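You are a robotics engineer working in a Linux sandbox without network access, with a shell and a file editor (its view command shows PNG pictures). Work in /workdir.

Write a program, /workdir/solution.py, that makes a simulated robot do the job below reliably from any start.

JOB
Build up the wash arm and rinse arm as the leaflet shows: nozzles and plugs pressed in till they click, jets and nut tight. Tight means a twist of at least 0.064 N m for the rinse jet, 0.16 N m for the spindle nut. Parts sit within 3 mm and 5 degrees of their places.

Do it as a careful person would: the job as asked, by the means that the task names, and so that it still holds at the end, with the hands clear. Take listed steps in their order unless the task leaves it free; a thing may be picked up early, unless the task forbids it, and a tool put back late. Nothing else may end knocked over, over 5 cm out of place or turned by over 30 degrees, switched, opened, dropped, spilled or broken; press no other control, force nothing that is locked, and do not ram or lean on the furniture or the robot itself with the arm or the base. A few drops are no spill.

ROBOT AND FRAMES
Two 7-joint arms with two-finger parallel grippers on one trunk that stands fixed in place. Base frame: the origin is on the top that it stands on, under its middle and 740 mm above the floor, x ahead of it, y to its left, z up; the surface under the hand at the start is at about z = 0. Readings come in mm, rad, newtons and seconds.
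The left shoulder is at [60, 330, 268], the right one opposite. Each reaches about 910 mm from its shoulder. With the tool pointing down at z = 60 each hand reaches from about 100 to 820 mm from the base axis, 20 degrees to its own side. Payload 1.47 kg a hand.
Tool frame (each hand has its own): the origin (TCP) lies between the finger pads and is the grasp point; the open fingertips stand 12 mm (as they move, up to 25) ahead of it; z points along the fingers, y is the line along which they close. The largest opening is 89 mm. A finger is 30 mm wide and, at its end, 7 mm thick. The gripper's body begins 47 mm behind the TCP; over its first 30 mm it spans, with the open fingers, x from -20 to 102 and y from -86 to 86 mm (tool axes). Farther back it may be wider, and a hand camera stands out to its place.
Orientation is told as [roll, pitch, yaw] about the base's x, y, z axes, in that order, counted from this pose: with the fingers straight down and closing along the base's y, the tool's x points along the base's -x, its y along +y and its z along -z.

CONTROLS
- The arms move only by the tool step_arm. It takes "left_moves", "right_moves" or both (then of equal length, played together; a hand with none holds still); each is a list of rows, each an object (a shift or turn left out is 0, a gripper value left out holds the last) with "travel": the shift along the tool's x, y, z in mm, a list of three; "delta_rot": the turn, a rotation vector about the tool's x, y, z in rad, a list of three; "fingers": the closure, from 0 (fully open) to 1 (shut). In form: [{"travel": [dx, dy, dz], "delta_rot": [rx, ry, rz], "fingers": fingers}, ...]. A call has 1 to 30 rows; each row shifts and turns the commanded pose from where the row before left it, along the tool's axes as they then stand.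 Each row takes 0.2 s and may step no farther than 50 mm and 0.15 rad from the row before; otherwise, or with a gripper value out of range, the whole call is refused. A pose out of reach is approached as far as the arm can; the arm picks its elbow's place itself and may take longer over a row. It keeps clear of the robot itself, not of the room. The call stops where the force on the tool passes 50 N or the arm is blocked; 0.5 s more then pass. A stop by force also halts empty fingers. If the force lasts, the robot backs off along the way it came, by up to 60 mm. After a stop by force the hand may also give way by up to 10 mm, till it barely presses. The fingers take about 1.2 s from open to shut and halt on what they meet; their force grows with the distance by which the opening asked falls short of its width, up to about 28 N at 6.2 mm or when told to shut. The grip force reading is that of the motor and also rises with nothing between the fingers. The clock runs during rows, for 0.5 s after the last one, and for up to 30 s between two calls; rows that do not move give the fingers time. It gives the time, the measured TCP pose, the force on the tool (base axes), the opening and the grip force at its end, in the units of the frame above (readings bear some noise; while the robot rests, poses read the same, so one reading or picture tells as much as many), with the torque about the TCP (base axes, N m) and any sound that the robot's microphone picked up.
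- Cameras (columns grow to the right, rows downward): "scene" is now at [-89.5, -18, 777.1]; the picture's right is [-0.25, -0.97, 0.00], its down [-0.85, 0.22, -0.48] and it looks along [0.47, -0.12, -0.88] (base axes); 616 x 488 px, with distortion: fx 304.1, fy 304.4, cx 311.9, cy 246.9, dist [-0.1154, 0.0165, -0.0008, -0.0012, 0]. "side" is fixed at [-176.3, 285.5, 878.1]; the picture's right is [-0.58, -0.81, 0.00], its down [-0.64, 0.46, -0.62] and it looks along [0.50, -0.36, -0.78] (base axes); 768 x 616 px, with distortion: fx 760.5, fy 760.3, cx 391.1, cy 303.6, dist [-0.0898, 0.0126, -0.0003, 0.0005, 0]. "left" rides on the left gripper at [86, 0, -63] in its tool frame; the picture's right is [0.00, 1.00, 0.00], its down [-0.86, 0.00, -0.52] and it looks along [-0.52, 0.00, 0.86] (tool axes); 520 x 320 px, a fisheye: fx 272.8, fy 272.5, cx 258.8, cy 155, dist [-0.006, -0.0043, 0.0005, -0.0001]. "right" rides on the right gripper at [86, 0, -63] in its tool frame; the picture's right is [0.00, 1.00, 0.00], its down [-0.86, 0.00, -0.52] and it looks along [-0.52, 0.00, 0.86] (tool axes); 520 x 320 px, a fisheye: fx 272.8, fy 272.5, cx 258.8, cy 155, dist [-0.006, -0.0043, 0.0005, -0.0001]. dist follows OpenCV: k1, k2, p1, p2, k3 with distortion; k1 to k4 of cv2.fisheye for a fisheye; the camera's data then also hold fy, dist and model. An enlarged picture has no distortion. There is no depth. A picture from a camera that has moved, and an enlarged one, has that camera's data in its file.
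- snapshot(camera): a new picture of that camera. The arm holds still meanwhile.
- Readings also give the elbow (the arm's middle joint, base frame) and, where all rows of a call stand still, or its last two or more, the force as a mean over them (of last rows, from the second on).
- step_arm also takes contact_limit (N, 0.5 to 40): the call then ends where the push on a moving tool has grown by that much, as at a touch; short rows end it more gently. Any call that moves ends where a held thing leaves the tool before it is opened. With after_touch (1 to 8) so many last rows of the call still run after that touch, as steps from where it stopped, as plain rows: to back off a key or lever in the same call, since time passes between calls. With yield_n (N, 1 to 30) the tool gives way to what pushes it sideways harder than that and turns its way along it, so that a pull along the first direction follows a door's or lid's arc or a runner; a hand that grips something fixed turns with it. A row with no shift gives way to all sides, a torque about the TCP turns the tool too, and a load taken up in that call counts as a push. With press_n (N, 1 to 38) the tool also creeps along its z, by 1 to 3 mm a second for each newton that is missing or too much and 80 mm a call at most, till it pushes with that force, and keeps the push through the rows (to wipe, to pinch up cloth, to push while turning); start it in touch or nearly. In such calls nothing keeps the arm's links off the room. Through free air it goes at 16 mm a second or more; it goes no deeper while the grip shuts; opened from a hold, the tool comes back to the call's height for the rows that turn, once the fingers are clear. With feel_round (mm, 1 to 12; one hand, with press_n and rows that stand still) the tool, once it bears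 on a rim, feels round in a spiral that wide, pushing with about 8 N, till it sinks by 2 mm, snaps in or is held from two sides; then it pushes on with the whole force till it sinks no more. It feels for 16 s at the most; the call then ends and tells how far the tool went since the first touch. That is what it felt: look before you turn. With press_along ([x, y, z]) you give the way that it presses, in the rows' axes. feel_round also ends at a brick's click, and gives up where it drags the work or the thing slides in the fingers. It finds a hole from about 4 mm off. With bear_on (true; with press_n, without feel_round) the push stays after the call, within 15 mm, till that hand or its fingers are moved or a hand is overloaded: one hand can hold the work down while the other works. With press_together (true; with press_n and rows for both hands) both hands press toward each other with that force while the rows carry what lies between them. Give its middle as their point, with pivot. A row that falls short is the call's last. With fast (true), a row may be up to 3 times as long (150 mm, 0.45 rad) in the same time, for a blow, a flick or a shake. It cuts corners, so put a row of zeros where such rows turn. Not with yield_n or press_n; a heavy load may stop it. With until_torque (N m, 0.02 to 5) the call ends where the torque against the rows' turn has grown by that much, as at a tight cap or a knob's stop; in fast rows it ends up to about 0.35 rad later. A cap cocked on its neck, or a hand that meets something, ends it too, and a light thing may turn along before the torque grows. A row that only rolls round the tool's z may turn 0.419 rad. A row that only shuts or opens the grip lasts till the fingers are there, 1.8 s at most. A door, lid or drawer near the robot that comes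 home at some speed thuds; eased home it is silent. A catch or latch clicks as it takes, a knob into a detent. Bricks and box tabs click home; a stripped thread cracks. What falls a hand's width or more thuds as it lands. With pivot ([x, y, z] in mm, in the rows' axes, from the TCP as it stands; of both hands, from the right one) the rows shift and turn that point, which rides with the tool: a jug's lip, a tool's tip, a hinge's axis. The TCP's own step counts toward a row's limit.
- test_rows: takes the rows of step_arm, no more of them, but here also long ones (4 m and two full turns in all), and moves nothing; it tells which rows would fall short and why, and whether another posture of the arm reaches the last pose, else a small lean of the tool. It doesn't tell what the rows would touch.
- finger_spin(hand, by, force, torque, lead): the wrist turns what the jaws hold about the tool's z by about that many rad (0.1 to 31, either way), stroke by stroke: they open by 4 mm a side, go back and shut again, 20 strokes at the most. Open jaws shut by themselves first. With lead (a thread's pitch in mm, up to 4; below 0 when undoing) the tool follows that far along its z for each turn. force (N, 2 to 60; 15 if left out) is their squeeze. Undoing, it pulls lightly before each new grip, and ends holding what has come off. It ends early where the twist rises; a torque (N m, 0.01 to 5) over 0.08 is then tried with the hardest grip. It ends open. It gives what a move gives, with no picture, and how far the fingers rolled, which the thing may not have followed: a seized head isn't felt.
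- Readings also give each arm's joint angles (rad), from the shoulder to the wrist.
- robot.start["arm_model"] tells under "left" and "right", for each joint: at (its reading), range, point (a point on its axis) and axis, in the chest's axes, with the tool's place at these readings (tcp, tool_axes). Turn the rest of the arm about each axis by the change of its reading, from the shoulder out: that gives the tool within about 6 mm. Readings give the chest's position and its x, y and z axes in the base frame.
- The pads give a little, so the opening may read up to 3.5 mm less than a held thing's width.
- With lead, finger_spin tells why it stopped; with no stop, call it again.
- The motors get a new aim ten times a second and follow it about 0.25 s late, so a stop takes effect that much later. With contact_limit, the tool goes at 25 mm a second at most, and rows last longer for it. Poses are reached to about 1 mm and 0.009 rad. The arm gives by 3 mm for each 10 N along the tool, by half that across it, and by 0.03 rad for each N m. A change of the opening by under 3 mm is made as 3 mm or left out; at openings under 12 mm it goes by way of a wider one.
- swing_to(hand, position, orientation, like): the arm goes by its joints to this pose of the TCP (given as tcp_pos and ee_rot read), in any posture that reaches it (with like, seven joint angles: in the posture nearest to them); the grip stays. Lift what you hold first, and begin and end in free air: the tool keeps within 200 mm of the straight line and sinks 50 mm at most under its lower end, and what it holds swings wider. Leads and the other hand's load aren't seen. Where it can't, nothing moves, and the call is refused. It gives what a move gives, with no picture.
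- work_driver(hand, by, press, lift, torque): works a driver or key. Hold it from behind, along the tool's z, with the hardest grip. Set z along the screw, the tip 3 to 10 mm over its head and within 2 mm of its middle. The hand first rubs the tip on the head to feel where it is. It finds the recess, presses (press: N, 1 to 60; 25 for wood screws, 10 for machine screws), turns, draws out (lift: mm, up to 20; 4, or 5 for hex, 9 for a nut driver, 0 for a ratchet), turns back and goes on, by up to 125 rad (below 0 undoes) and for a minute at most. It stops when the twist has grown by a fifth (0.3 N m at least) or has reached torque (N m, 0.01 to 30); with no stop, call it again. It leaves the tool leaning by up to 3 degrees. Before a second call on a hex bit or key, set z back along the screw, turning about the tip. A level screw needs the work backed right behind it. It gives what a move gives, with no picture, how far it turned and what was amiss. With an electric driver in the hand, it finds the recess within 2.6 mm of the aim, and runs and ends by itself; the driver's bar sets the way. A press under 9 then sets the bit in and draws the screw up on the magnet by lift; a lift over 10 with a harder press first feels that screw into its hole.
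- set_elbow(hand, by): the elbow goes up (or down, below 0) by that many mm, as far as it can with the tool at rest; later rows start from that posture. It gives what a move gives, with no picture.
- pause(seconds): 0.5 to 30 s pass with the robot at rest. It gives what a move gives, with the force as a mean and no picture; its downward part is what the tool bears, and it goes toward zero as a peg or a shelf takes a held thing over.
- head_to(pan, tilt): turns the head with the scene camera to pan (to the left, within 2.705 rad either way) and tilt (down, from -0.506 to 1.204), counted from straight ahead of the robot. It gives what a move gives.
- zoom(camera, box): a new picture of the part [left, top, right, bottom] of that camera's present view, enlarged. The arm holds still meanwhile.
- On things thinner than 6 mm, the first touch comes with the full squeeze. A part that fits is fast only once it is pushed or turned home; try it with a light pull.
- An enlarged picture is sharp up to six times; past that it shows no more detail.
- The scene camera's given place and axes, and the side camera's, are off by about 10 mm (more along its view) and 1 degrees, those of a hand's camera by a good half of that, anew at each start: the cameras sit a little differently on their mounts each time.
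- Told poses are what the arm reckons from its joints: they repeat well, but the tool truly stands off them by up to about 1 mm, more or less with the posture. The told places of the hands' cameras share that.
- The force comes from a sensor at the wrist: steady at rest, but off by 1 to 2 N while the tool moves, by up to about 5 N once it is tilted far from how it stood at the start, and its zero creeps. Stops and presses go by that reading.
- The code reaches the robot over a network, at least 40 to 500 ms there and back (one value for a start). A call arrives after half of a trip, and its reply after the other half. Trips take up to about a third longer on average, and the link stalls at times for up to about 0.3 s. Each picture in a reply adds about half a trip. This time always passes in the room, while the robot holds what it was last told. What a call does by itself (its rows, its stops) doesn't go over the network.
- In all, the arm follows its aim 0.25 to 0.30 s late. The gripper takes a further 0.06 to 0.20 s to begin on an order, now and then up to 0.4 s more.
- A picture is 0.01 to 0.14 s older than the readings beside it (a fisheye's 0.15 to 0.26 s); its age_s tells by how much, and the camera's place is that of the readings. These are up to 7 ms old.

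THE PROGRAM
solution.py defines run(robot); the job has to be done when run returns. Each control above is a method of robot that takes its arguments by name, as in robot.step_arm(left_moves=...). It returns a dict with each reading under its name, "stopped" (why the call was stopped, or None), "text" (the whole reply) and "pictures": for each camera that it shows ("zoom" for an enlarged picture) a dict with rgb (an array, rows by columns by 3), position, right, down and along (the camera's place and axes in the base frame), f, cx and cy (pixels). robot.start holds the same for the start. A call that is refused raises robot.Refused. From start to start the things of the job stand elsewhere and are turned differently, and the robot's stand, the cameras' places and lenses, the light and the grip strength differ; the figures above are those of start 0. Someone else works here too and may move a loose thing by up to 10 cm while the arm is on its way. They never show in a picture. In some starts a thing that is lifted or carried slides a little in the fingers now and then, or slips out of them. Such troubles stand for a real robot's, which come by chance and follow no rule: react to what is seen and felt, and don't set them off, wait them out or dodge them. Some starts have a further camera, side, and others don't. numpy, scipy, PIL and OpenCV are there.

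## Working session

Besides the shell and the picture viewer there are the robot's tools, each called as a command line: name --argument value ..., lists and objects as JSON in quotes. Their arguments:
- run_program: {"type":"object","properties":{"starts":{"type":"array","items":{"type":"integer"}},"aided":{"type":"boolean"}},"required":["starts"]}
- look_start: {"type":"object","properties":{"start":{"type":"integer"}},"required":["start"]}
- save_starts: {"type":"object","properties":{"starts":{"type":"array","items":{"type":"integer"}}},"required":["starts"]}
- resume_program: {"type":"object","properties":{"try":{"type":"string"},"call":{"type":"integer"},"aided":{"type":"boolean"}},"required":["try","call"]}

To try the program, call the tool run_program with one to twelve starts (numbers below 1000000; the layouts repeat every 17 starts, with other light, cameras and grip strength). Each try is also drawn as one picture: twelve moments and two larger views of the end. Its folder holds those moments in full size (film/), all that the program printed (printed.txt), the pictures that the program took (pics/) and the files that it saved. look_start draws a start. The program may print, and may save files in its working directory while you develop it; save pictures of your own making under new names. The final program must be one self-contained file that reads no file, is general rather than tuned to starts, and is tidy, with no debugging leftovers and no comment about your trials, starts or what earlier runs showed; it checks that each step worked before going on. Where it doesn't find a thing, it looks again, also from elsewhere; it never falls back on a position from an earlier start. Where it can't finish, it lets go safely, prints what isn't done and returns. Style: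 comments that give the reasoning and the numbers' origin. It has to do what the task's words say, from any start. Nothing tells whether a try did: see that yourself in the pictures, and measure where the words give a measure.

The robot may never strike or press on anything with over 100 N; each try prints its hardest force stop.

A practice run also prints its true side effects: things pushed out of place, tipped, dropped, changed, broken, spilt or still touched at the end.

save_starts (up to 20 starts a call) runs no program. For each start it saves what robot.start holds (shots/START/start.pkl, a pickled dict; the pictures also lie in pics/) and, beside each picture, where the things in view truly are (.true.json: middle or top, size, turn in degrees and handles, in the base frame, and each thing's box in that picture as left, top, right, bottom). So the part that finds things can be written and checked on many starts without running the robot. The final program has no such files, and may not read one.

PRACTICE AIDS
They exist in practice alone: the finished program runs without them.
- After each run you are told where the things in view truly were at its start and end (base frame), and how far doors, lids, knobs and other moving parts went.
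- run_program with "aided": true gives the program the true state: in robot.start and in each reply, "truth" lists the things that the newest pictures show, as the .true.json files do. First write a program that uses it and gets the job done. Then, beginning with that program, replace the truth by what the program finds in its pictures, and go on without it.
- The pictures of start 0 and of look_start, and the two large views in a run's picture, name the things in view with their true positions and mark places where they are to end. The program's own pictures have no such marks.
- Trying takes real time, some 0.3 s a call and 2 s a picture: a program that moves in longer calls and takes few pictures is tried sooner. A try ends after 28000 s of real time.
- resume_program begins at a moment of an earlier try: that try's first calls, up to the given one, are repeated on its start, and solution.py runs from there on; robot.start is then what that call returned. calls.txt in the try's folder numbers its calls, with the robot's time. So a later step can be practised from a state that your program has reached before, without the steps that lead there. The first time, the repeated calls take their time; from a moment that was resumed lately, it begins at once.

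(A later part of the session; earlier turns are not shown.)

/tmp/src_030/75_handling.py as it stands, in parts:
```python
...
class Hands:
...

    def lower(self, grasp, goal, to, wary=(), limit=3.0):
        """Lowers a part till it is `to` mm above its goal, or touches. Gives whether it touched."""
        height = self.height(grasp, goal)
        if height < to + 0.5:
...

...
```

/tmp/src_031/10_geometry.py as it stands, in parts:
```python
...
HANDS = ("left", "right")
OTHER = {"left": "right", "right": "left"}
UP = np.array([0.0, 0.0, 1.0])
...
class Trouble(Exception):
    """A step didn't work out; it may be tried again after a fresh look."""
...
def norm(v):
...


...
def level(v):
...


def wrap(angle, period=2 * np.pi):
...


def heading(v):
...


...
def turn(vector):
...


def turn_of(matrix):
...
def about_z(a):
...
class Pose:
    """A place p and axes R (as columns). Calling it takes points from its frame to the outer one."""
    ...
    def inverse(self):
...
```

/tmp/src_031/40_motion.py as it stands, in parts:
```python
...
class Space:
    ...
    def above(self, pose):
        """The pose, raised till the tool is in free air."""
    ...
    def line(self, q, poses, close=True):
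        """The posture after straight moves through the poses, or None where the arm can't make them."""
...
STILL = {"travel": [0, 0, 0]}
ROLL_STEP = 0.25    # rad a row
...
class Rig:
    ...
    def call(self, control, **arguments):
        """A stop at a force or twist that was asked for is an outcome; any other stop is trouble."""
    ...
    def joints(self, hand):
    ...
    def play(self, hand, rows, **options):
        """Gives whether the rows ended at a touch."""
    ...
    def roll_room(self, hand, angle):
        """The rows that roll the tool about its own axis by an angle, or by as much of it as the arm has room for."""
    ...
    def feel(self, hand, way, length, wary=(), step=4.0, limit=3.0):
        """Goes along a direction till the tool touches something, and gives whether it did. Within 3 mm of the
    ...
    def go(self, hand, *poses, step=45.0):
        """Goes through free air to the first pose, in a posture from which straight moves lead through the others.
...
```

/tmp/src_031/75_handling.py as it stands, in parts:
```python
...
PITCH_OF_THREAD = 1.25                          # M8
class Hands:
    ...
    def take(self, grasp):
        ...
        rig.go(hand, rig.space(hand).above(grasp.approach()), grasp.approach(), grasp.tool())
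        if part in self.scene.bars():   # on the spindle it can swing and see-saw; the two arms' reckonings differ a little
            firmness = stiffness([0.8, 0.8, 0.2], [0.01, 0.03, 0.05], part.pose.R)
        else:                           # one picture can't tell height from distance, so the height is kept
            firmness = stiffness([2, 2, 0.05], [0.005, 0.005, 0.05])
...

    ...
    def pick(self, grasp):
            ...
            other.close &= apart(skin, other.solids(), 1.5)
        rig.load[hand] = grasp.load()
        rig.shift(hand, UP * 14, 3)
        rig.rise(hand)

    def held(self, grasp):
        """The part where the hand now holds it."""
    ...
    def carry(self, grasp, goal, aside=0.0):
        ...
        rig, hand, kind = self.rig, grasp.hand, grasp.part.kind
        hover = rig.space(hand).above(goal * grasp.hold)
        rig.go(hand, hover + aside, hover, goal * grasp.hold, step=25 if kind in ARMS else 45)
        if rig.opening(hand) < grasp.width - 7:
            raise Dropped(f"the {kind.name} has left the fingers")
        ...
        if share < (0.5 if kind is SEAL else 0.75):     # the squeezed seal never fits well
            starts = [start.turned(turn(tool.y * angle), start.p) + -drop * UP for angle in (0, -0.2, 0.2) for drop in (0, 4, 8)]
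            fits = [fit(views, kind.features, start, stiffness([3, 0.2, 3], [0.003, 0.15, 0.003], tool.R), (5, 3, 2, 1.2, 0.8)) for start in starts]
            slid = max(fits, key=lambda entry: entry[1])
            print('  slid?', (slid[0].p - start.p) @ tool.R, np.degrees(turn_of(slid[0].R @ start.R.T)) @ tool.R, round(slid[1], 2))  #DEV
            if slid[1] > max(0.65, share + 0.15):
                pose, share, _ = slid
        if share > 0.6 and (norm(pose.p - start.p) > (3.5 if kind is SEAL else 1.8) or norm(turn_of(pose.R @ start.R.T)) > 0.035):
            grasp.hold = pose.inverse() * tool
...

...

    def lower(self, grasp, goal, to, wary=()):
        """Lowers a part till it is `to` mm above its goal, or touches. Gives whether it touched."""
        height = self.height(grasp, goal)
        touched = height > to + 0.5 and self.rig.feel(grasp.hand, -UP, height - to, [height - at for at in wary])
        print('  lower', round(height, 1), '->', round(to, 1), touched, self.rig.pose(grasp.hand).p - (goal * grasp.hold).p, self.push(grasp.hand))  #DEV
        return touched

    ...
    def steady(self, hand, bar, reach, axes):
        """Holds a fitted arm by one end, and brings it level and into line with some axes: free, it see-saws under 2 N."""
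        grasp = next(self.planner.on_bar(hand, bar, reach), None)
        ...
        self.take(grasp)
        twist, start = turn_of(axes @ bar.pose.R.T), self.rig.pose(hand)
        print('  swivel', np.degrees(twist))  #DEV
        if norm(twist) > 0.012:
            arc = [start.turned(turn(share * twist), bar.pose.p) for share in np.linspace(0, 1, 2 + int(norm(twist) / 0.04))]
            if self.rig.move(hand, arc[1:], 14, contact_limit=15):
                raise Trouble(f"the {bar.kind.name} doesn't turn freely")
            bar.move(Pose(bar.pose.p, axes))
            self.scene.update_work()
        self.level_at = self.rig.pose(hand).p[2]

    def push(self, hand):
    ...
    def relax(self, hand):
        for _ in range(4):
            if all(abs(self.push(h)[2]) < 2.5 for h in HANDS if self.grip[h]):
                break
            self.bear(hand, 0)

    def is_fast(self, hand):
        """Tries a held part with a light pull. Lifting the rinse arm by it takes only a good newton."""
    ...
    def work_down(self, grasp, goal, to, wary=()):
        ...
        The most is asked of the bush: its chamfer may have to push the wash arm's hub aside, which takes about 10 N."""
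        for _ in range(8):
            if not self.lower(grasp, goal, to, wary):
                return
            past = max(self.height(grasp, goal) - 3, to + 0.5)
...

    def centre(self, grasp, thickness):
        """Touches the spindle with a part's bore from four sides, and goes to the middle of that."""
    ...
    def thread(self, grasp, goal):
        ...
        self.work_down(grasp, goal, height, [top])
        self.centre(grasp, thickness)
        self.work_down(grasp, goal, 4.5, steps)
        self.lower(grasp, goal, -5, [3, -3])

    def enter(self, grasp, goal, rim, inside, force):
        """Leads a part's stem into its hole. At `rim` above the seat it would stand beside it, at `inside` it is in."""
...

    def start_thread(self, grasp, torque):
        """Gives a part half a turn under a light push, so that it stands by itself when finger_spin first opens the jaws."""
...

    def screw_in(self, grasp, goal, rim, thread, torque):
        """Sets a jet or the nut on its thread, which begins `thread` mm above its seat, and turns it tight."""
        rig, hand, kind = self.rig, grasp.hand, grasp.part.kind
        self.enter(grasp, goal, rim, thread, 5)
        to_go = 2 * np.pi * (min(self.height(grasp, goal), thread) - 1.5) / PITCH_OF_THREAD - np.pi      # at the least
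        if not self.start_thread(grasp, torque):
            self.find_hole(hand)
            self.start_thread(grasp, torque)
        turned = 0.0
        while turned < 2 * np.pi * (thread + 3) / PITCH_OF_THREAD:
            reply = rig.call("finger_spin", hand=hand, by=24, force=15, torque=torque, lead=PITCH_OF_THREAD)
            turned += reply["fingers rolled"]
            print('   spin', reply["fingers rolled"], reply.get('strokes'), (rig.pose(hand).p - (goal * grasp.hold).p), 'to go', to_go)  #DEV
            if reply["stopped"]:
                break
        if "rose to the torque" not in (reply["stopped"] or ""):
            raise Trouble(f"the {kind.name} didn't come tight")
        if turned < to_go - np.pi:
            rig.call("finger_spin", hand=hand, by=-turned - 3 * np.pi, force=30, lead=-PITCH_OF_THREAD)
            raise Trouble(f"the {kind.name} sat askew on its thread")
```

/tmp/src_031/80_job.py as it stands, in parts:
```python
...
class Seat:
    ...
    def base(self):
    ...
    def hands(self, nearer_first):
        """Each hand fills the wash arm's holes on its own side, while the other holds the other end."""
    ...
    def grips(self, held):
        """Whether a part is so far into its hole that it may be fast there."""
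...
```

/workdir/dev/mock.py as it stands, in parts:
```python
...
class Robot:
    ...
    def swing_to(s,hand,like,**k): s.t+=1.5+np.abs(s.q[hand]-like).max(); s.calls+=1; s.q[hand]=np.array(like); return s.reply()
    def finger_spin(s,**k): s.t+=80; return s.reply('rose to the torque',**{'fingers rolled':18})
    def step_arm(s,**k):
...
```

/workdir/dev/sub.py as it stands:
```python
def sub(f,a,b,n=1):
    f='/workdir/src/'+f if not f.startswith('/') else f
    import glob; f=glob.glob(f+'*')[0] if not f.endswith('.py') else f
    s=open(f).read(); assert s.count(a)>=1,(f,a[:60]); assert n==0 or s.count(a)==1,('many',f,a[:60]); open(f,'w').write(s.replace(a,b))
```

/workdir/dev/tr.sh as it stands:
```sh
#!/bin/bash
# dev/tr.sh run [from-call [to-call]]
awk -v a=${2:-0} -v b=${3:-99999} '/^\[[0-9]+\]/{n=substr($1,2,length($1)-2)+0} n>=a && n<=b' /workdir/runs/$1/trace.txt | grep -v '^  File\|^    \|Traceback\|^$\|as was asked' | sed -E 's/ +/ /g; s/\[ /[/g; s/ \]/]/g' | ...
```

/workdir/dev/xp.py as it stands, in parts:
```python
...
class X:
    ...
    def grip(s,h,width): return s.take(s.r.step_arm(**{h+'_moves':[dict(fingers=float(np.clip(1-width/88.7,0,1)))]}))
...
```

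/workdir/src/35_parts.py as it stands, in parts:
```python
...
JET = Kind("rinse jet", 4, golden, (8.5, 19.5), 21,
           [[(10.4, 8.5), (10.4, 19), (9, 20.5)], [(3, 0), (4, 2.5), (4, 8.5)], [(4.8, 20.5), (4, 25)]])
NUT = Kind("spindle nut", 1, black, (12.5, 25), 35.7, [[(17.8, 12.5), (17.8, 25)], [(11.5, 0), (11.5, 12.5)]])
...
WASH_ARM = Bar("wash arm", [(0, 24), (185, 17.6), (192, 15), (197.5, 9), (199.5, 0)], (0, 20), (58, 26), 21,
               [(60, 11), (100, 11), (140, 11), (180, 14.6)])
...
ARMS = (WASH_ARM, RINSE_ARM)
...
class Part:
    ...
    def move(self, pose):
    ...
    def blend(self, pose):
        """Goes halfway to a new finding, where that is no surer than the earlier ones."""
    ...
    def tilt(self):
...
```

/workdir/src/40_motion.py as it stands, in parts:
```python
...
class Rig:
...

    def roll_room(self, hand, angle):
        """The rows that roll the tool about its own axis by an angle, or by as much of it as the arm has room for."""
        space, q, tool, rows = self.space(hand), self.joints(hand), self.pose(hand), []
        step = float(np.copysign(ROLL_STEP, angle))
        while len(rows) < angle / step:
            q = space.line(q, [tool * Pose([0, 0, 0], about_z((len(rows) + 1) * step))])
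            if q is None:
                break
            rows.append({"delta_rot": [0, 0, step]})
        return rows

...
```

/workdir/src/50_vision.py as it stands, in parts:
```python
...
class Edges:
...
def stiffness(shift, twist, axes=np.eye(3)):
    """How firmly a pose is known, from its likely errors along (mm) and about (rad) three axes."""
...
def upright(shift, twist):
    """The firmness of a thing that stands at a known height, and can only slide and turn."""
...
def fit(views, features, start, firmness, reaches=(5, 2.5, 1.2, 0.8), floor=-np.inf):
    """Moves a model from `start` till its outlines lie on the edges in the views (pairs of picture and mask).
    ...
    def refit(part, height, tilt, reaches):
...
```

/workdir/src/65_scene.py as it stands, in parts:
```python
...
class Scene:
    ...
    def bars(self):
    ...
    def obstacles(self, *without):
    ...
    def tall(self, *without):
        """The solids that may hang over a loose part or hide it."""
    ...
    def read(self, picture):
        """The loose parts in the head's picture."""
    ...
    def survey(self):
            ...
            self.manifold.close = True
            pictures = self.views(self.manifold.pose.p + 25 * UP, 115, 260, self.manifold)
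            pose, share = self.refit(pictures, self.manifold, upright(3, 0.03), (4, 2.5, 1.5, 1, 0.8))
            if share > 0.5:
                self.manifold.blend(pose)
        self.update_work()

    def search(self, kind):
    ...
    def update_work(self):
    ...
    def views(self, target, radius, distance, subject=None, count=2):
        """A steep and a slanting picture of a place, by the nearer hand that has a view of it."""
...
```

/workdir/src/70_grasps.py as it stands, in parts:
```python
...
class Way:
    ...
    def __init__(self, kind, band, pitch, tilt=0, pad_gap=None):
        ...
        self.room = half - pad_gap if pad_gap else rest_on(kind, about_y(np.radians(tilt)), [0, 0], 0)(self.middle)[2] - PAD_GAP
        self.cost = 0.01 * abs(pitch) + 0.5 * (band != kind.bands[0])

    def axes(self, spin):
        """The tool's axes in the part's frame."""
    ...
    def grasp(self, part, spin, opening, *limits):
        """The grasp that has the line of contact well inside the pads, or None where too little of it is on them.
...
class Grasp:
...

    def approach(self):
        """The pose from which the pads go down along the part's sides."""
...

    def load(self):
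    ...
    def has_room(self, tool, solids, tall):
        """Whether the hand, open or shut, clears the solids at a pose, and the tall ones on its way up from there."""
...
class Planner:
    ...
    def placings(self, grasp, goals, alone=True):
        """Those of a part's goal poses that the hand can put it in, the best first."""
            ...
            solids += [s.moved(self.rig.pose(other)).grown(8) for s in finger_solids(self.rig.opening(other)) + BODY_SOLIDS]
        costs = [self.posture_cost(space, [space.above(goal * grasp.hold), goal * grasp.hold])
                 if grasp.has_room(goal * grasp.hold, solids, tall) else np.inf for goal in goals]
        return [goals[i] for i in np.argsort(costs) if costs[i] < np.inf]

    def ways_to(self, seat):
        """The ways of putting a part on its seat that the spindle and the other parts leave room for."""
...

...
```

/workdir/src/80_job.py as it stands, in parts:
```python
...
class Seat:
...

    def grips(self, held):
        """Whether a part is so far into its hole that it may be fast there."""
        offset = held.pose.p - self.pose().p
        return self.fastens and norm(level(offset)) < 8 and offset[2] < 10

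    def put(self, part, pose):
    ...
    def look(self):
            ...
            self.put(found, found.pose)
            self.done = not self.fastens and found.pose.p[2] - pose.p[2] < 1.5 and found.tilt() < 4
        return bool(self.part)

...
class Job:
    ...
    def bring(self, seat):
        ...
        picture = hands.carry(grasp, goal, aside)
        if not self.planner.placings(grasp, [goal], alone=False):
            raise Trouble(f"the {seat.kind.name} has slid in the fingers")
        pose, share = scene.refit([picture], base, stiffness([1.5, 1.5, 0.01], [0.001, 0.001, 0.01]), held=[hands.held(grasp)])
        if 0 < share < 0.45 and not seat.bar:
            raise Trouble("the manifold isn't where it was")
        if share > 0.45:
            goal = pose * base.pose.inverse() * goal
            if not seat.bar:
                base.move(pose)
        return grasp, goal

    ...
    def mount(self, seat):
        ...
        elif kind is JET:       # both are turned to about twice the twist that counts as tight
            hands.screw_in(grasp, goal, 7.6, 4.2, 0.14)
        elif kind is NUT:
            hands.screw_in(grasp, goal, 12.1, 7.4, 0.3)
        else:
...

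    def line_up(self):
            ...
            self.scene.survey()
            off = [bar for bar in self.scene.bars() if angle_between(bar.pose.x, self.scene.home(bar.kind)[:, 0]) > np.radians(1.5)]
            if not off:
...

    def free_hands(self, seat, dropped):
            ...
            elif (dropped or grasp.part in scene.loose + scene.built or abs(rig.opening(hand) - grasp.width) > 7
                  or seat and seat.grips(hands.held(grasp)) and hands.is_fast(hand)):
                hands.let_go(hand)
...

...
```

```bash
cd /workdir; cat > /tmp/e.py <<'E'
exec(open('/workdir/dev/sub.py').read())
sub('65','''            pictures = self.views(self.manifold.pose.p + 25 * UP, 115, 260, self.manifold)
            pose, share = self.refit(pictures, self.manifold, upright(3, 0.03), (4, 2.5, 1.5, 1, 0.8))
            if share > 0.5:
                self.manifold.blend(pose)
        self.update_work()
''','''            pictures = self.views(self.manifold.pose.p + 25 * UP, 115, 260, self.manifold)
            pose, share = self.refit(pictures, self.manifold, upright(3, 0.03), (4, 2.5, 1.5, 1, 0.8))
            if share > 0.5:
                self.manifold.blend(pose)
''')
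sub('75','''        if part in self.scene.bars():   # on the spindle it can swing and see-saw; the two arms' reckonings differ a little
            firmness = stiffness([0.8, 0.8, 0.2], [0.01, 0.03, 0.05], part.pose.R)
''','''        if part in self.scene.bars():   # on the spindle it lies level but may have swung; the two arms' reckonings differ a little
            firmness = upright(0.8, 0.05)
''')
sub('75','''        hover = rig.space(hand).above(goal * grasp.hold)
        rig.go(hand, hover + aside, hover, goal * grasp.hold, step=25 if kind in ARMS else 45)
''','''        hover = rig.space(hand).above(goal * grasp.hold)
        rig.go(hand, hover + aside, hover, *grasp.at(goal), step=25 if kind in ARMS else 45)
''')
sub('75','''            starts = [start.turned(turn(tool.y * angle), start.p) + -drop * UP for angle in (0, -0.2, 0.2) for drop in (0, 4, 8)]
            fits = [fit(views, kind.features, start, stiffness([3, 0.2, 3], [0.003, 0.15, 0.003], tool.R), (5, 3, 2, 1.2, 0.8)) for start in starts]
''','''            firmness = stiffness([3, 0.2, 3], [0.003, 0.15, 0.003], tool.R)
            fits = [fit(views, kind.features, start.turned(turn(tool.y * angle), start.p) + -drop * UP, firmness, (4, 3, 2, 1.2, 0.8))
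                    for angle in (0, -0.2, 0.2) for drop in np.arange(-3, 2 * kind.band + 4, 3)]
''')
sub('75','''            if slid[1] > max(0.65, share + 0.15):
                pose, share, _ = slid
        if share > 0.6 and (''','''            if slid[1] > share + 0.15:
                pose, share, _ = slid
        if share > 0.55 and (''')
sub('75','''            rig.load[hand] = grasp.load()
        return picture
''','''            rig.load[hand] = grasp.load()
            if not self.planner.still_fits(grasp, goal):
                raise Trouble(f"the {kind.name} has slid in the fingers")
        return picture
''')
sub('75','''        touched = height > to + 0.5 and self.rig.feel(grasp.hand, -UP, height - to, [height - at for at in wary])
''','''        touched = height > to + 0.5 and self.rig.feel(grasp.hand, -UP, height - to, [height - at for at in wary], limit=limit)
''')
sub('75','''    def lower(self, grasp, goal, to, wary=()):''','''    def lower(self, grasp, goal, to, wary=(), limit=3.0):''')
sub('75','''        """Holds a fitted arm by one end, and brings it level and into line with some axes: free, it see-saws under 2 N."""''',
'''        """Holds a fitted arm by one end, as it would see-saw under 2 N, and swings it into line with some axes."""''')
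sub('75','''        twist, start = turn_of(axes @ bar.pose.R.T), self.rig.pose(hand)
        print('  swivel', np.degrees(twist))  #DEV
        if norm(twist) > 0.012:
            arc = [start.turned(turn(share * twist), bar.pose.p) for share in np.linspace(0, 1, 2 + int(norm(twist) / 0.04))]
            if self.rig.move(hand, arc[1:], 14, contact_limit=15):
                raise Trouble(f"the {bar.kind.name} doesn't turn freely")
            bar.move(Pose(bar.pose.p, axes))
            self.scene.update_work()
''','''        swing, start = wrap(heading(axes[:, 0]) - heading(bar.pose.x)), self.rig.pose(hand)
        print('  swivel', np.degrees(swing))  #DEV
        arc = [start.turned(about_z(a), bar.pose.p) for a in np.linspace(0, swing, 2 + int(abs(swing) / 0.04))]
        if abs(swing) > 0.012 and self.rig.move(hand, arc[1:], 14, contact_limit=15):
            raise Trouble(f"the {bar.kind.name} doesn't turn freely")
        bar.move(Pose([*self.scene.manifold.pose.p[:2], bar.pose.p[2]], axes))
        self.scene.update_work()
''')
sub('75','''            if all(abs(self.push(h)[2]) < 2.5 for h in HANDS if self.grip[h]):
''','''            if norm(self.push(hand)) < 2.5 and not (self.grip[OTHER[hand]] and abs(self.push(OTHER[hand])[2]) > 3):
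''')
sub('75','''        for _ in range(8):
            if not self.lower(grasp, goal, to, wary):
''','''        for _ in range(25):
            if not self.lower(grasp, goal, to, wary, limit=4.5):        # rubbing along the spindle reads up to 4 N
''')
sub('75','''        self.centre(grasp, thickness)
''','''        self.centre(grasp, thickness)
        self.scene.manifold.blend(Pose(level(self.held(grasp).pose.p), self.scene.manifold.pose.R))
''')
a=open('/workdir/src/75_handling.py').read()
i=a.index('    def start_thread')
a=a[:i]+'''    def screw_in(self, grasp, goal, rim, thread, torque):
        """Sets a jet or the nut on its thread, which begins `thread` mm above its seat, and turns it tight. It first
        gets half a turn under a light push, so that it stands by itself when finger_spin opens the jaws."""
        rig, hand, kind = self.rig, grasp.hand, grasp.part.kind
        self.enter(grasp, goal, rim, thread + 0.5, 5)
        rows = rig.roll_room(hand, np.pi)
        rig.play(hand, rows + [STILL] * 2, until_torque=torque)
        print('   rolled', len(rows), rig.pose(hand).p, self.push(hand), rig.joints(hand))  #DEV
        if not self.is_fast(hand):
            raise Trouble(f"the {kind.name} didn't catch its thread")
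        turned, whole = len(rows) * ROLL_STEP, 2 * np.pi * thread / PITCH_OF_THREAD
        while turned < whole + 6 * np.pi:
            reply = rig.call("finger_spin", hand=hand, by=24, force=15, torque=torque, lead=PITCH_OF_THREAD)
            turned += reply["fingers rolled"]
            print('   spin', reply["fingers rolled"], reply.get('strokes'), (rig.pose(hand).p - (goal * grasp.hold).p), 'of', whole, turned)  #DEV
            if reply["stopped"]:
                break
        if "rose to the torque" not in (reply["stopped"] or ""):
            raise Trouble(f"the {kind.name} didn't come tight")
        if turned < whole - 2 * np.pi:
            rig.call("finger_spin", hand=hand, by=-min(whole + 2 * np.pi, 31), force=30, lead=-PITCH_OF_THREAD)
            raise Trouble(f"the {kind.name} came tight too early")
'''
open('/workdir/src/75_handling.py','w').write(a)
sub('70','''        self.cost = 0.01 * abs(pitch) + 0.5 * (band != kind.bands[0])
''','''        self.cost = 0.01 * abs(pitch) + 0.5 * (band != kind.bands[0])
        self.rolls = (0, 1.7, 3.4) if pad_gap and kind in (JET, NUT) else (0,)     # a thread is begun with half a turn
''')
sub('70','''    def approach(self):''','''    def at(self, goal):
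        """The poses that the tool takes up with the part in its goal."""
        return [goal * self.hold * Pose([0, 0, 0], about_z(roll)) for roll in self.way.rolls]

    def approach(self):''')
sub('70','''[space.above(goal * grasp.hold), goal * grasp.hold])
''','''[space.above(goal * grasp.hold), *grasp.at(goal)])
''')
sub('70','''    def ways_to(self, seat):''','''    def still_fits(self, grasp, goal):
        """Whether the hand can go straight on to within 3 mm of a goal, now that the part has slid in it."""
        tool, hand = goal * grasp.hold + 3 * UP, grasp.hand
        return (grasp.has_room(tool, self.scene.obstacles(grasp.part), self.scene.tall(grasp.part))
                and self.rig.space(hand).line(self.rig.joints(hand), [tool + 30 * UP, tool]) is not None)

    def ways_to(self, seat):''')
sub('80','''        if not self.planner.placings(grasp, [goal], alone=False):
            raise Trouble(f"the {seat.kind.name} has slid in the fingers")
        pose, share = scene.refit([picture], base, stiffness([1.5, 1.5, 0.01], [0.001, 0.001, 0.01]), held=[hands.held(grasp)])
        if 0 < share < 0.45 and not seat.bar:
            raise Trouble("the manifold isn't where it was")
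        if share > 0.45:
            goal = pose * base.pose.inverse() * goal
            if not seat.bar:
                base.move(pose)
''','''        pose, share = scene.refit([picture], base, upright(1.5, 0.01), held=[hands.held(grasp)])
        if share > 0.45:    # the manifold is known by touch, and little of it shows here, so this finding counts half
            goal = pose * base.pose.inverse() * goal if seat.bar else goal + (pose.p - base.pose.p) / 2
        elif share > 0 and not seat.bar:
            raise Trouble("the manifold isn't where it was")
''')
sub('80','''    def grips(self, held):
        """Whether a part is so far into its hole that it may be fast there."""
        offset = held.pose.p - self.pose().p
        return self.fastens and norm(level(offset)) < 8 and offset[2] < 10
''','''    def takes(self, held):
        """Whether a part is so far into its hole that it may be fast there, or so far down the spindle that it can be left."""
        offset = held.pose.p - self.pose().p
        return norm(level(offset)) < 8 and offset[2] < (10 if self.fastens else 25)
''')
sub('80','''seat and seat.grips(hands.held(grasp)) and hands.is_fast(hand)):''','''seat and seat.takes(hands.held(grasp)) and (not seat.fastens or hands.is_fast(hand))):''')
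sub('80','''            self.done = not self.fastens and found.pose.p[2] - pose.p[2] < 1.5 and found.tilt() < 4
''','''            # The wash arm's bore is wide, as the bush goes into it; so it still has to be centred.
            self.done = not self.fastens and self.kind is not WASH_ARM and found.pose.p[2] - pose.p[2] < 1.5 and found.tilt() < 4
''')
sub('80','''            hands.screw_in(grasp, goal, 7.6, 4.2, 0.14)''','''            hands.screw_in(grasp, goal, 7.6, 3.7, 0.14)''')
sub('80','''            hands.screw_in(grasp, goal, 12.1, 7.4, 0.3)''','''            hands.screw_in(grasp, goal, 12.1, 7.5, 0.3)''')
sub('80','''np.radians(1.5)]''','''np.radians(2.5)]''')
sub('40','''    def roll_room(self, hand, angle):
        """The rows that roll the tool about its own axis by an angle, or by as much of it as the arm has room for."""
        space, q, tool, rows = self.space(hand), self.joints(hand), self.pose(hand), []
        step = float(np.copysign(ROLL_STEP, angle))
        while len(rows) < angle / step:
            q = space.line(q, [tool * Pose([0, 0, 0], about_z((len(rows) + 1) * step))])
            if q is None:
                break
            rows.append({"delta_rot": [0, 0, step]})
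''','''    def roll_room(self, hand, angle):
        """The rows that roll the tool clockwise by an angle, or by as much of it as the arm has room for."""
        space, q, tool, rows = self.space(hand), self.joints(hand), self.pose(hand), []
        while len(rows) * ROLL_STEP < angle:
            q = space.line(q, [tool * Pose([0, 0, 0], about_z((len(rows) + 1) * ROLL_STEP))])
            if q is None:
                break
            rows.append({"delta_rot": [0, 0, ROLL_STEP]})
''')
E
python3 /tmp/e.py; sed -i "s/def finger_spin(s,\*\*k): s.t+=80; return s.reply('rose to the torque',\*\*{'fingers rolled':18})/def finger_spin(s,**k): s.t+=80; return s.reply('rose to the torque',**{'fingers rolled':34})/" dev/mock.py; (OMP_NUM_THREADS=1 python3 dev/mock.py 0 1 4 & OMP_NUM_THREADS=1 python3 dev/mock.py 9 14 6; wait)
```

```text
0 ok cpu 40 sim 2082 calls 804 l:nozzle90>90p0E r:nozzle90>0p-60 l:nozzle90>90p0 l:nozzle90>0p-60 l:nozzle90>0p-60 l:nozzle90>90p0E l:nozzle90>0p34 l:nozzle90>90p0 l:nozzle90>0p-60 r:nozzle90>0p-60 r:jet90>0p-60
9 ok cpu 43 sim 2130 calls 834 r:bush0>0p0 r:sleeve0>0p0 l:nozzle90>0p-60 l:nozzle90>90p0 l:nozzle90>0p-56 l:nozzle90>0p-56 l:nozzle90>90p0E l:nozzle90>0p-60 l:nozzle90>0p-60 l:nozzle90>0p30 l:plug0>0p0 l:plug180>110p15 l:plug110>90p34 l:plug90>0p-48 r:jet0>0p30
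1 ok cpu 45 sim 2184 calls 860 r:sleeve0>0p0 r:nut0>0p0 l:nozzle90>90p15 l:nozzle90>0p-60 l:nozzle90>90p34 l:nozzle90>0p-56 l:nozzle90>90p-30 r:nozzle90>0p-56 l:nozzle90>0p30 l:nozzle90>0p-60 l:plug0>0p0 r:jet90>90p-15 l:jet90>0p-60
    blocker of thrust[237. 113.  12.] t0 a169 s1.00 : rinse[193.  47.  20.] t5 a-116 s1.00?
    blocker of thrust[237. 113.  12.] t0 a169 s1.00 : rinse[193.  47.  20.] t0 a-116 s1.00
    blocker of nozzle[290.1 410.6  10.4] t90 a109 s1.00 : plug[307.  387.    8.3] t180 a-97 s1.00?
14 ok cpu 53 sim 2278 calls 900 l:arm0>0p30 r:bush0>0p0 r:sleeve0>0p0 l:nozzle90>90p0 l:nozzle90>0p-60 l:nozzle90>0p-60 l:nozzle90>90p-15 r:nozzle90>0p-60 l:nozzle90>90p15 r:nozzle90>0p-56 l:nozzle90>90p-15 l:nozzle90>0p-56 l:nozzle90>0p-60 l:plug0>0p-15 l:plug180>110p15 l:plug110>90p-40 l:plug90>0p30 r:jet90>0p-60
6 ok cpu 42 sim 2157 calls 848 r:sleeve0>0p0 r:jet90>0p-60 l:nozzle90>0p-56 l:nozzle90>90p0E l:nozzle90>0p-60 l:nozzle90>90p0 r:nozzle90>0p30 l:nozzle99>90p0 r:nozzle90>0p30 l:nozzle90>90p15 l:nozzle90>0p-56 l:nozzle90>0p-56 l:plug0>0p0 l:plug90>0p-56
4 ok cpu 70 sim 2384 calls 949 r:sleeve0>0p0 r:washer0>0p0 r:jet0>0p0 l:nozzle90>90p0 l:nozzle90>0p-60 l:nozzle90>90p15 l:nozzle90>0p-60 l:nozzle90>90p15 l:nozzle90>0p-56 l:nozzle90>90p0E l:nozzle90>90p15 l:nozzle90>0p-60 l:nozzle90>0p-56 r:jet0>90p-56 r:jet0>0p30 [rinse jet at -70 mm 27s] l:jet90>0p-60 r:jet90>90p0E r:jet90>0p-60
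```

```bash
cd /workdir; grep -n "TROUBLE" runs/030_start2/trace.txt runs/030_start0/trace.txt | cut -c1-150; ls runs/030_start2 runs/030_start0 | tr '\n' ' '; cat dev/where.py; grep -n "54[0-9]\.[0-9]" runs/030_start2/trace.txt | grep -v survey | head -8 | cut -c1-200
```

```text
runs/030_start2/trace.txt:61:[245] TROUBLE wash arm Dropped('stopped in row 3 (left hand): the held thing left the tool; the commanded pose is now the
runs/030_start2/trace.txt:200:[628] TROUBLE wash nozzle at +140 mm Dropped('stopped in row 5 (left hand): the held thing left the tool; the commanded 
runs/030_start2/trace.txt:350:[1047] TROUBLE wash nozzle at -140 mm Trouble('no wash nozzle is to be had') None
runs/030_start2/trace.txt:377:[1161] TROUBLE wash nozzle at -140 mm Trouble('no wash nozzle is to be had') None
runs/030_start2/trace.txt:404:[1278] TROUBLE wash nozzle at -140 mm Trouble('no wash nozzle is to be had') None
runs/030_start2/trace.txt:431:[1394] TROUBLE wash nozzle at -140 mm Trouble('no wash nozzle is to be had') None
runs/030_start2/trace.txt:458:[1511] TROUBLE wash nozzle at -140 mm Trouble('no wash nozzle is to be had') None
runs/030_start2/trace.txt:485:[1628] TROUBLE wash nozzle at -140 mm Trouble('no wash nozzle is to be had') None
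runs/030_start2/trace.txt:512:[1745] TROUBLE wash nozzle at -140 mm Trouble('no wash nozzle is to be had') None
runs/030_start2/trace.txt:539:[1862] TROUBLE wash nozzle at -140 mm Trouble('no wash nozzle is to be had') None
runs/030_start0/trace.txt:71:[248] TROUBLE wash nozzle at +60 mm Trouble("the fingers didn't shut on the wash nozzle") None
runs/030_start0/trace.txt:458:[1083] TROUBLE rinse arm Trouble('no rinse arm is to be had') None
runs/030_start0/trace.txt:469:[1113] TROUBLE rinse arm Trouble("the manifold isn't where it was") None
runs/030_start0/trace.txt:531:[1276] TROUBLE rinse jet at +70 mm Trouble("the rinse jet didn't come tight") None
runs/030_start0/trace.txt:568:[1369] TROUBLE rinse jet at +70 mm Trouble("the rinse jet didn't come tight") None
runs/030_start0/trace.txt:649:[1604] TROUBLE rinse jet at +135 mm Trouble('no rinse jet is to be had') None
runs/030_start0/trace.txt:683:[1731] TROUBLE rinse jet at +135 mm Trouble('no rinse jet is to be had') None
runs/030_start0/trace.txt:720:[1861] TROUBLE rinse jet at +135 mm Trouble('no rinse jet is to be had') None
runs/030_start0/trace.txt:758:[2019] TROUBLE rinse jet at +135 mm Trouble('no rinse jet is to be had') None
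runs/030_start0/trace.txt:794:[2176] TROUBLE rinse jet at +135 mm Trouble('no rinse jet is to be had') None
runs/030_start0/trace.txt:830:[2326] TROUBLE rinse jet at +135 mm Trouble('no rinse jet is to be had') None
runs/030_start0/trace.txt:866:[2475] TROUBLE rinse jet at +135 mm Trouble('no rinse jet is to be had') None
runs/030_start0/trace.txt:903:[2625] TROUBLE rinse jet at +135 mm Trouble('no rinse jet is to be had') None
runs/030_start0: calls.txt ck_1022.pkl ck_1063.pkl ck_113.pkl ck_1167.pkl ck_1445.pkl ck_148.pkl ck_1522.pkl ck_192.pkl ck_234.pkl ck_395.pkl ck_533.pkl ck_609.pkl ck_732.pkl ck_78.pkl ck_823.pkl ck_905.pkl ck_967.pkl ck_t1083.pkl ck_t1113.pkl ck_t1276.pkl ck_t1369.pkl ck_t1604.pkl ck_t1731.pkl ck_t1861.pkl ck_t2019.pkl ck_t2176.pkl ck_t2326.pkl ck_t2475.pkl ck_t248.pkl ck_t2625.pkl film film.png log.pkl moves.pkl pics printed.txt solution.py trace.txt  runs/030_start2: calls.txt ck_117.pkl ck_161.pkl ck_296.pkl ck_327.pkl ck_407.pkl ck_534.pkl ck_699.pkl ck_73.pkl ck_828.pkl ck_949.pkl ck_t1047.pkl ck_t1161.pkl ck_t1278.pkl ck_t1394.pkl ck_t1511.pkl ck_t1628.pkl ck_t1745.pkl ck_t1862.pkl ck_t245.pkl ck_t628.pkl film film.png log.pkl moves.pkl pics printed.txt solution.py trace.txt # usage: dev/where.py run name [cond on p]
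import pickle,sys,numpy as np
M=pickle.load(open(f'/workdir/runs/{sys.argv[1]}/moves.pkl','rb')); last={}; T=0
for m in M:
    t=m[3].get('truth'); T=m[3].get('time_s',T)
    for th in (t if isinstance(t,list) else t['things']) if t else []:
        p=th['centre']
        if p is not None and sys.argv[2] in th['name'] and eval(sys.argv[3] if len(sys.argv)>3 else '1'):
            s=str(np.round(p))
            if s not in last: print(m[0],round(T),s,th['yaw'],th['tilt']); last[s]=1
347:[1041] sweep [ 419.99 -549.91   15.  ] []
348:[1044] sweep [ 249.99 -549.91   15.  ] []
349:[1047] sweep [  79.99 -549.91   15.  ] []
374:[1155] sweep [ 419.99 -549.91   15.  ] []
375:[1158] sweep [ 249.99 -549.91   15.  ] []
376:[1161] sweep [  79.99 -549.91   15.  ] []
401:[1272] sweep [ 419.99 -549.91   15.  ] []
402:[1275] sweep [ 249.99 -549.91   15.  ] []
```

```bash
cd /workdir; python3 dev/where.py 030_start2 nozzle "p[1]>380" ; W=220 dev/tr.sh 030_start2 600 640 | cut -c1-200; W=260 dev/tr.sh 030_start2 949 1010 | cut -c1-260 | head -12; echo; W=300 dev/tr.sh 030_start0 1522 1570 | head -12; grep -n "jet" runs/030_start0/trace.txt | grep -v "survey\|TROUBLE\|=====" | head -30 | cut -c1-160
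```

```text
97 123 [266. 438.  11.] 94.0 90
98 124 [261. 503.  11.] 94.0 90
99 125 [258. 541.   8.] -109.0 83
[602] lower 48.2 -> 8 False [0.37 0.62 8.61] [-0.5 0.3 0.9]
[605] lower 8.6 -> -6 True [0.67 -0.58 0.01] [-0.4 0.7 1.1]
[610] refit nozzle[405. 55.1 23.8] t0 a-120 s0.99 by [1.09 -0.46 0.] [0.04 -0.02 0.68] 0.97 pic 94
[610] take left nozzle[406.1 54.6 23.8] t0 a-119 s0.99 lean 0.0 (0, 0, 20.8) spot [0. 0. 22.5] 32.8 1.52
[613] refit nozzle[406.1 54.6 23.8] t0 a-119 s0.99 by [-0.12 -0.04 0.] [0. 0.08 0.11] 0.88 pic 95
[616] touched False False 0.55 [0.42 0.02 0.45]
[618] grip 20.4 20.8 27.7 [0.04 0.08 0.16]
[620] take right wash[320.6 -49.3 69.3] t0 a91 s0.88 lean 0.0 (0, 0, 35.6) spot [-178. 0. 18.05] 55.6 1.85
[623] refit wash[320.6 -49.3 69.3] t0 a91 s0.88 by [-3.1 -1.18 0.07] [0.55 -0.2 0.38] 0.72 pic 96
[625] touched False False -0.26 [0.31 0.34 -0.26]
[627] grip 36.3 35.6 27.5 [0.62 -0.1 -0.04]
[627] swivel [-0.27 0.38 -0.1]
[628] TROUBLE wash nozzle at +140 mm Dropped('stopped in row 5 (left hand): the held thing left the tool; the commanded pose is now the measured one') None
[949] ===== wash nozzle at -140 mm t 1408 real 2003 cpu 48 None
[957] inspect [277.46 289.72 10.4] []
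[965] refit manifold[319.9 -49.9 0.] t0 a1 s0.59 by [-0.56 -0.17 0.] [0.1 -0.06 -0.07] 0.81 pic -1
[965] swing wash[318. -49.2 69.4] t0 a92 s0.88 -1.1656211506733496 0.900236479732676
[965] survey manifold[319.9 -49.9 0.] t0 a1 s0.59 [rinse[188.9 -130.4 22.5] t1 a90 s0.92?, spacer[205.7 81.4 16.] t0 a0 s0.90?, top[396.7 -314.6 12.] t0 a0 s0.89?, jet[365.1 -435. 11.] t180 a-180 s0.87?, jet[384.5 -376. 19.] t180 a-180 s0.83?, nut[422. -205. 1
[968] sweep [419.99 50.09 15.] []
[971] sweep [249.99 50.09 15.] []
[975] sweep [79.99 50.09 15.] []
[981] sweep [419.99 -149.91 15.] []
[984] sweep [249.99 -149.91 15.] []
[987] sweep [79.99 -149.91 15.] []
[992] sweep [419.99 250.09 15.] []

[1522] ===== rinse jet at +135 mm t 2621 real 4367 cpu 88 None
[1532] refit manifold[370.8 -100.6 0.] t0 a0 s0.84 by [-1.22 -1.05 0.] [-0.06 0.03 0.05] 0.82 pic -1
[1532] swing rinse[372. -101.9 115.8] t0 a0 s0.84 0.6275409649306783 0.6834947301781932
[1532] swing wash[369.8 -99.9 69.3] t0 a89 s0.81 0.33963642623217855 0.8745239816516382
[1532] survey manifold[370.8 -100.6 0.] t0 a0 s0.84 [top[293.9 -523.3 4.] t0 a0 s0.93?, nut[494.2 -347.9 26.7] t0 a15 s0.85?]
[1536] sweep [469.9 -0.42 15.] [spacer[551.6 69.9 14.] t90 a-14 s0.82?]
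[1539] sweep [299.9 -0.58 15.] []
[1542] sweep [129.9 -0.74 15.] [nut[61.8 2.8 17.8] t105 a-15 s0.60?]
[1545] sweep [470.08 -200.42 15.] [jet[546. -176. 18.4] t90 a146 s0.70?]
[1551] inspect [546. -175.97 18.4] [jet[551.3 -174.8 10.5] t90 a86 s0.81]
[1551] blocker of jet[551.3 -174.8 10.5] t90 a86 s0.81 : None
[1554] sweep [300.08 -200.58 15.] []
494:[1174] inspect [ 410.87 -388.78   19.  ] [jet[ 408.4 -385.9   21.9] t179 a168 s0.83]
495:[1174] take right jet[ 408.4 -385.9   21.9] t179 a168 s0.83 lean 54.0 (15, 110, 21) spot [-6.5 -0.  19.5] 33 2.1
496:[1180]   refit jet[ 408.4 -385.9   21.9] t179 a168 s0.83 by [ 0.22 -0.48 -0.  ] [ 0.   -0.05 -0.04] 0.83 pic 174
504:[1209] inspect [ 440.28 -415.45   19.47] [jet[ 436.9 -408.7   18.3] t90 a61 s0.90]
505:[1209] take right jet[ 436.9 -408.7   18.3] t90 a61 s0.90 lean 30.0 (-60, 0, 21) spot [-1.  0. 23.] 33 2.35
506:[1213]   refit jet[ 436.9 -408.7   18.3] t90 a61 s0.90 by [-0.18  0.15 -0.01] [-0.03  0.02 -0.09] 0.9 pic 178
513:[1237]   refit jet[ 290.1 -205.6   22. ] t0 a60 s0.90 by [ 0.3  -0.94 -0.  ] [ 0.03 -0.04  0.83] 0.72 pic 180
514:[1237] take right jet[ 290.4 -206.5   22. ] t0 a61 s0.90 lean 0.0 (0, 0, 21) spot [ 0.  0. 21.] 33 2.05
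515:[1240]   refit jet[ 290.4 -206.5   22. ] t0 a61 s0.90 by [ 0.01  0.12 -0.  ] [ 0.   -0.   -0.28] 0.81 pic 181
538:[1307] inspect [ 176.25 -336.11   13.99] [jet[ 177.3 -335.9   14.8] t1 a6 s0.91]
539:[1307] take right jet[ 177.3 -335.9   14.8] t1 a6 s0.91 lean 14.0 (15, 0, 21) spot [ 0.  -0.  15.5] 33 2.28
543:[1319]   refit jet[ 177.3 -335.9   14.8] t1 a6 s0.91 by [-0.02  0.13 -0.  ] [-0.02 -0.02  0.04] 0.9 pic 194
550:[1337]   refit jet[ 290.1 -205.6   22. ] t0 a141 s0.91 by [ 1.16 -0.09 -0.  ] [ 0.02  0.03 -2.  ] 0.85 pic 196
551:[1337] take right jet[ 291.2 -205.7   22. ] t0 a139 s0.91 lean 0.0 (0, 0, 21) spot [ 0.  0. 21.] 33 1.77
552:[1340]   refit jet[ 291.2 -205.7   22. ] t0 a139 s0.91 by [-0.09  0.15 -0.  ] [ 0.   -0.01 -0.3 ] 0.79 pic 197
574:[1396] inspect [ 271.95 -388.97   19.  ] [jet[ 270.7 -387.3   22.1] t0 a-0 s0.81]
575:[1396] take right jet[ 270.7 -387.3   22.1] t0 a-0 s0.81 lean 0.0 (0, 0, 21) spot [ 0.  0. 21.] 33 2.14
576:[1403]   refit jet[ 270.7 -387.3   22.1] t0 a-0 s0.81 by [-0.57 -0.08 -0.  ] [-0.01 -0.02  0.09] 0.85 pic 210
593:[1442]   refit jet[ 439.4 -100.4  129.3] t0 a-179 s0.81 by [ 1.64 -0.01 -1.05] [-0.48  0.83  0.02] 0.73 pic 213
596:[1454] inspect [ 339.56 -492.9    10.4 ] [jet[ 339.2 -493.    10.4] t90 a25 s0.90]
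597:[1454] take right jet[ 339.2 -493.    10.4] t90 a25 s0.90 lean 30.0 (-60, 0, 21) spot [-1.  0. 23.] 33 2.38
598:[1458]   refit jet[ 339.2 -493.    10.4] t90 a25 s0.90 by [ 0.51  0.69 -0.01] [-0.02  0.06  1.1 ] 0.86 pic 216
606:[1479]   refit jet[ 290.1 -205.6   22. ] t0 a60 s0.90 by [ 0.3  -0.85 -0.  ] [ 0.03 -0.03  1.04] 0.72 pic 218
607:[1479] take right jet[ 290.4 -206.4   22. ] t0 a61 s0.90 lean 0.0 (0, 0, 21) spot [ 0.  0. 21.] 33 2.05
608:[1482]   refit jet[ 290.4 -206.4   22. ] t0 a61 s0.90 by [-0.15  0.03 -0.  ] [ 0.   -0.   -0.44] 0.8 pic 219
623:[1519]   refit jet[ 302.  -102.3  129.3] t0 a-150 s0.90 by [-0.95  0.19 -0.51] [ 0.11 -1.07  0.07] 0.79 pic 222
632:[1545] sweep [ 470.08 -200.42   15.  ] [jet[ 546.  -176.    18.4] t90 a146 s0.70?]
633:[1551] inspect [ 546.   -175.97   18.4 ] [jet[ 551.3 -174.8   10.5] t90 a86 s0.81]
634:[1551] blocker of jet[ 551.3 -174.8   10.5] t90 a86 s0.81 : None
654:[1620] inspect [ 551.26 -174.75   10.46] [jet[ 551.1 -174.5   10.4] t90 a88 s0.83]
```

```bash
cd /workdir; ls; ls src dev; wc -l src/*.py; cat dev/build.sh; cat dev/r_full.py
```

```text
dev
pics
runs
shots
solution.py
src
start0
dev:
base0.py
build.sh
cal0.py
cam.py
ck.py
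dims.py
ev.py
kin.py
mock.py
mos.py
mount0.pkl
off.py
pics.py
r_full.py
r_short.py
r_simple.py
rect.py
resume.sh
show.py
snaps.py
sub.py
t.sh
tr.sh
trace.py
v0.py
where.py
xp.py
xq.py

src:
10_geometry.py
20_arm.py
30_bench.py
35_parts.py
40_motion.py
50_vision.py
60_looking.py
65_scene.py
70_grasps.py
75_handling.py
80_job.py
   177 src/10_geometry.py
   147 src/20_arm.py
    19 src/30_bench.py
   190 src/35_parts.py
   328 src/40_motion.py
   330 src/50_vision.py
   167 src/60_looking.py
   228 src/65_scene.py
   273 src/70_grasps.py
   318 src/75_handling.py
   312 src/80_job.py
  2489 total
#!/bin/bash
# usage: dev/build.sh runfile   (src + tracing + runfile; #DEV prints go to trace.txt)
cd /workdir && cat src/*.py | sed -E '/#DEV/s/\bprint\(/say(/' > solution.py && cat dev/trace.py dev/ck.py "$1" >> solution.py && python3 -c "import ast;ast.parse(open('solution.py').read())"
def run(robot):
    job = Job(robot)
    try:
        job.run()
    except Exception as e:
        say(traceback.format_exc()); print('FAIL', repr(e)); ckpt(job, 'fail')
    say('END t', job.rig.state['time_s'], 'real', round(time.time() - T0), 'cpu', round(time.process_time()))
    save_log()
```

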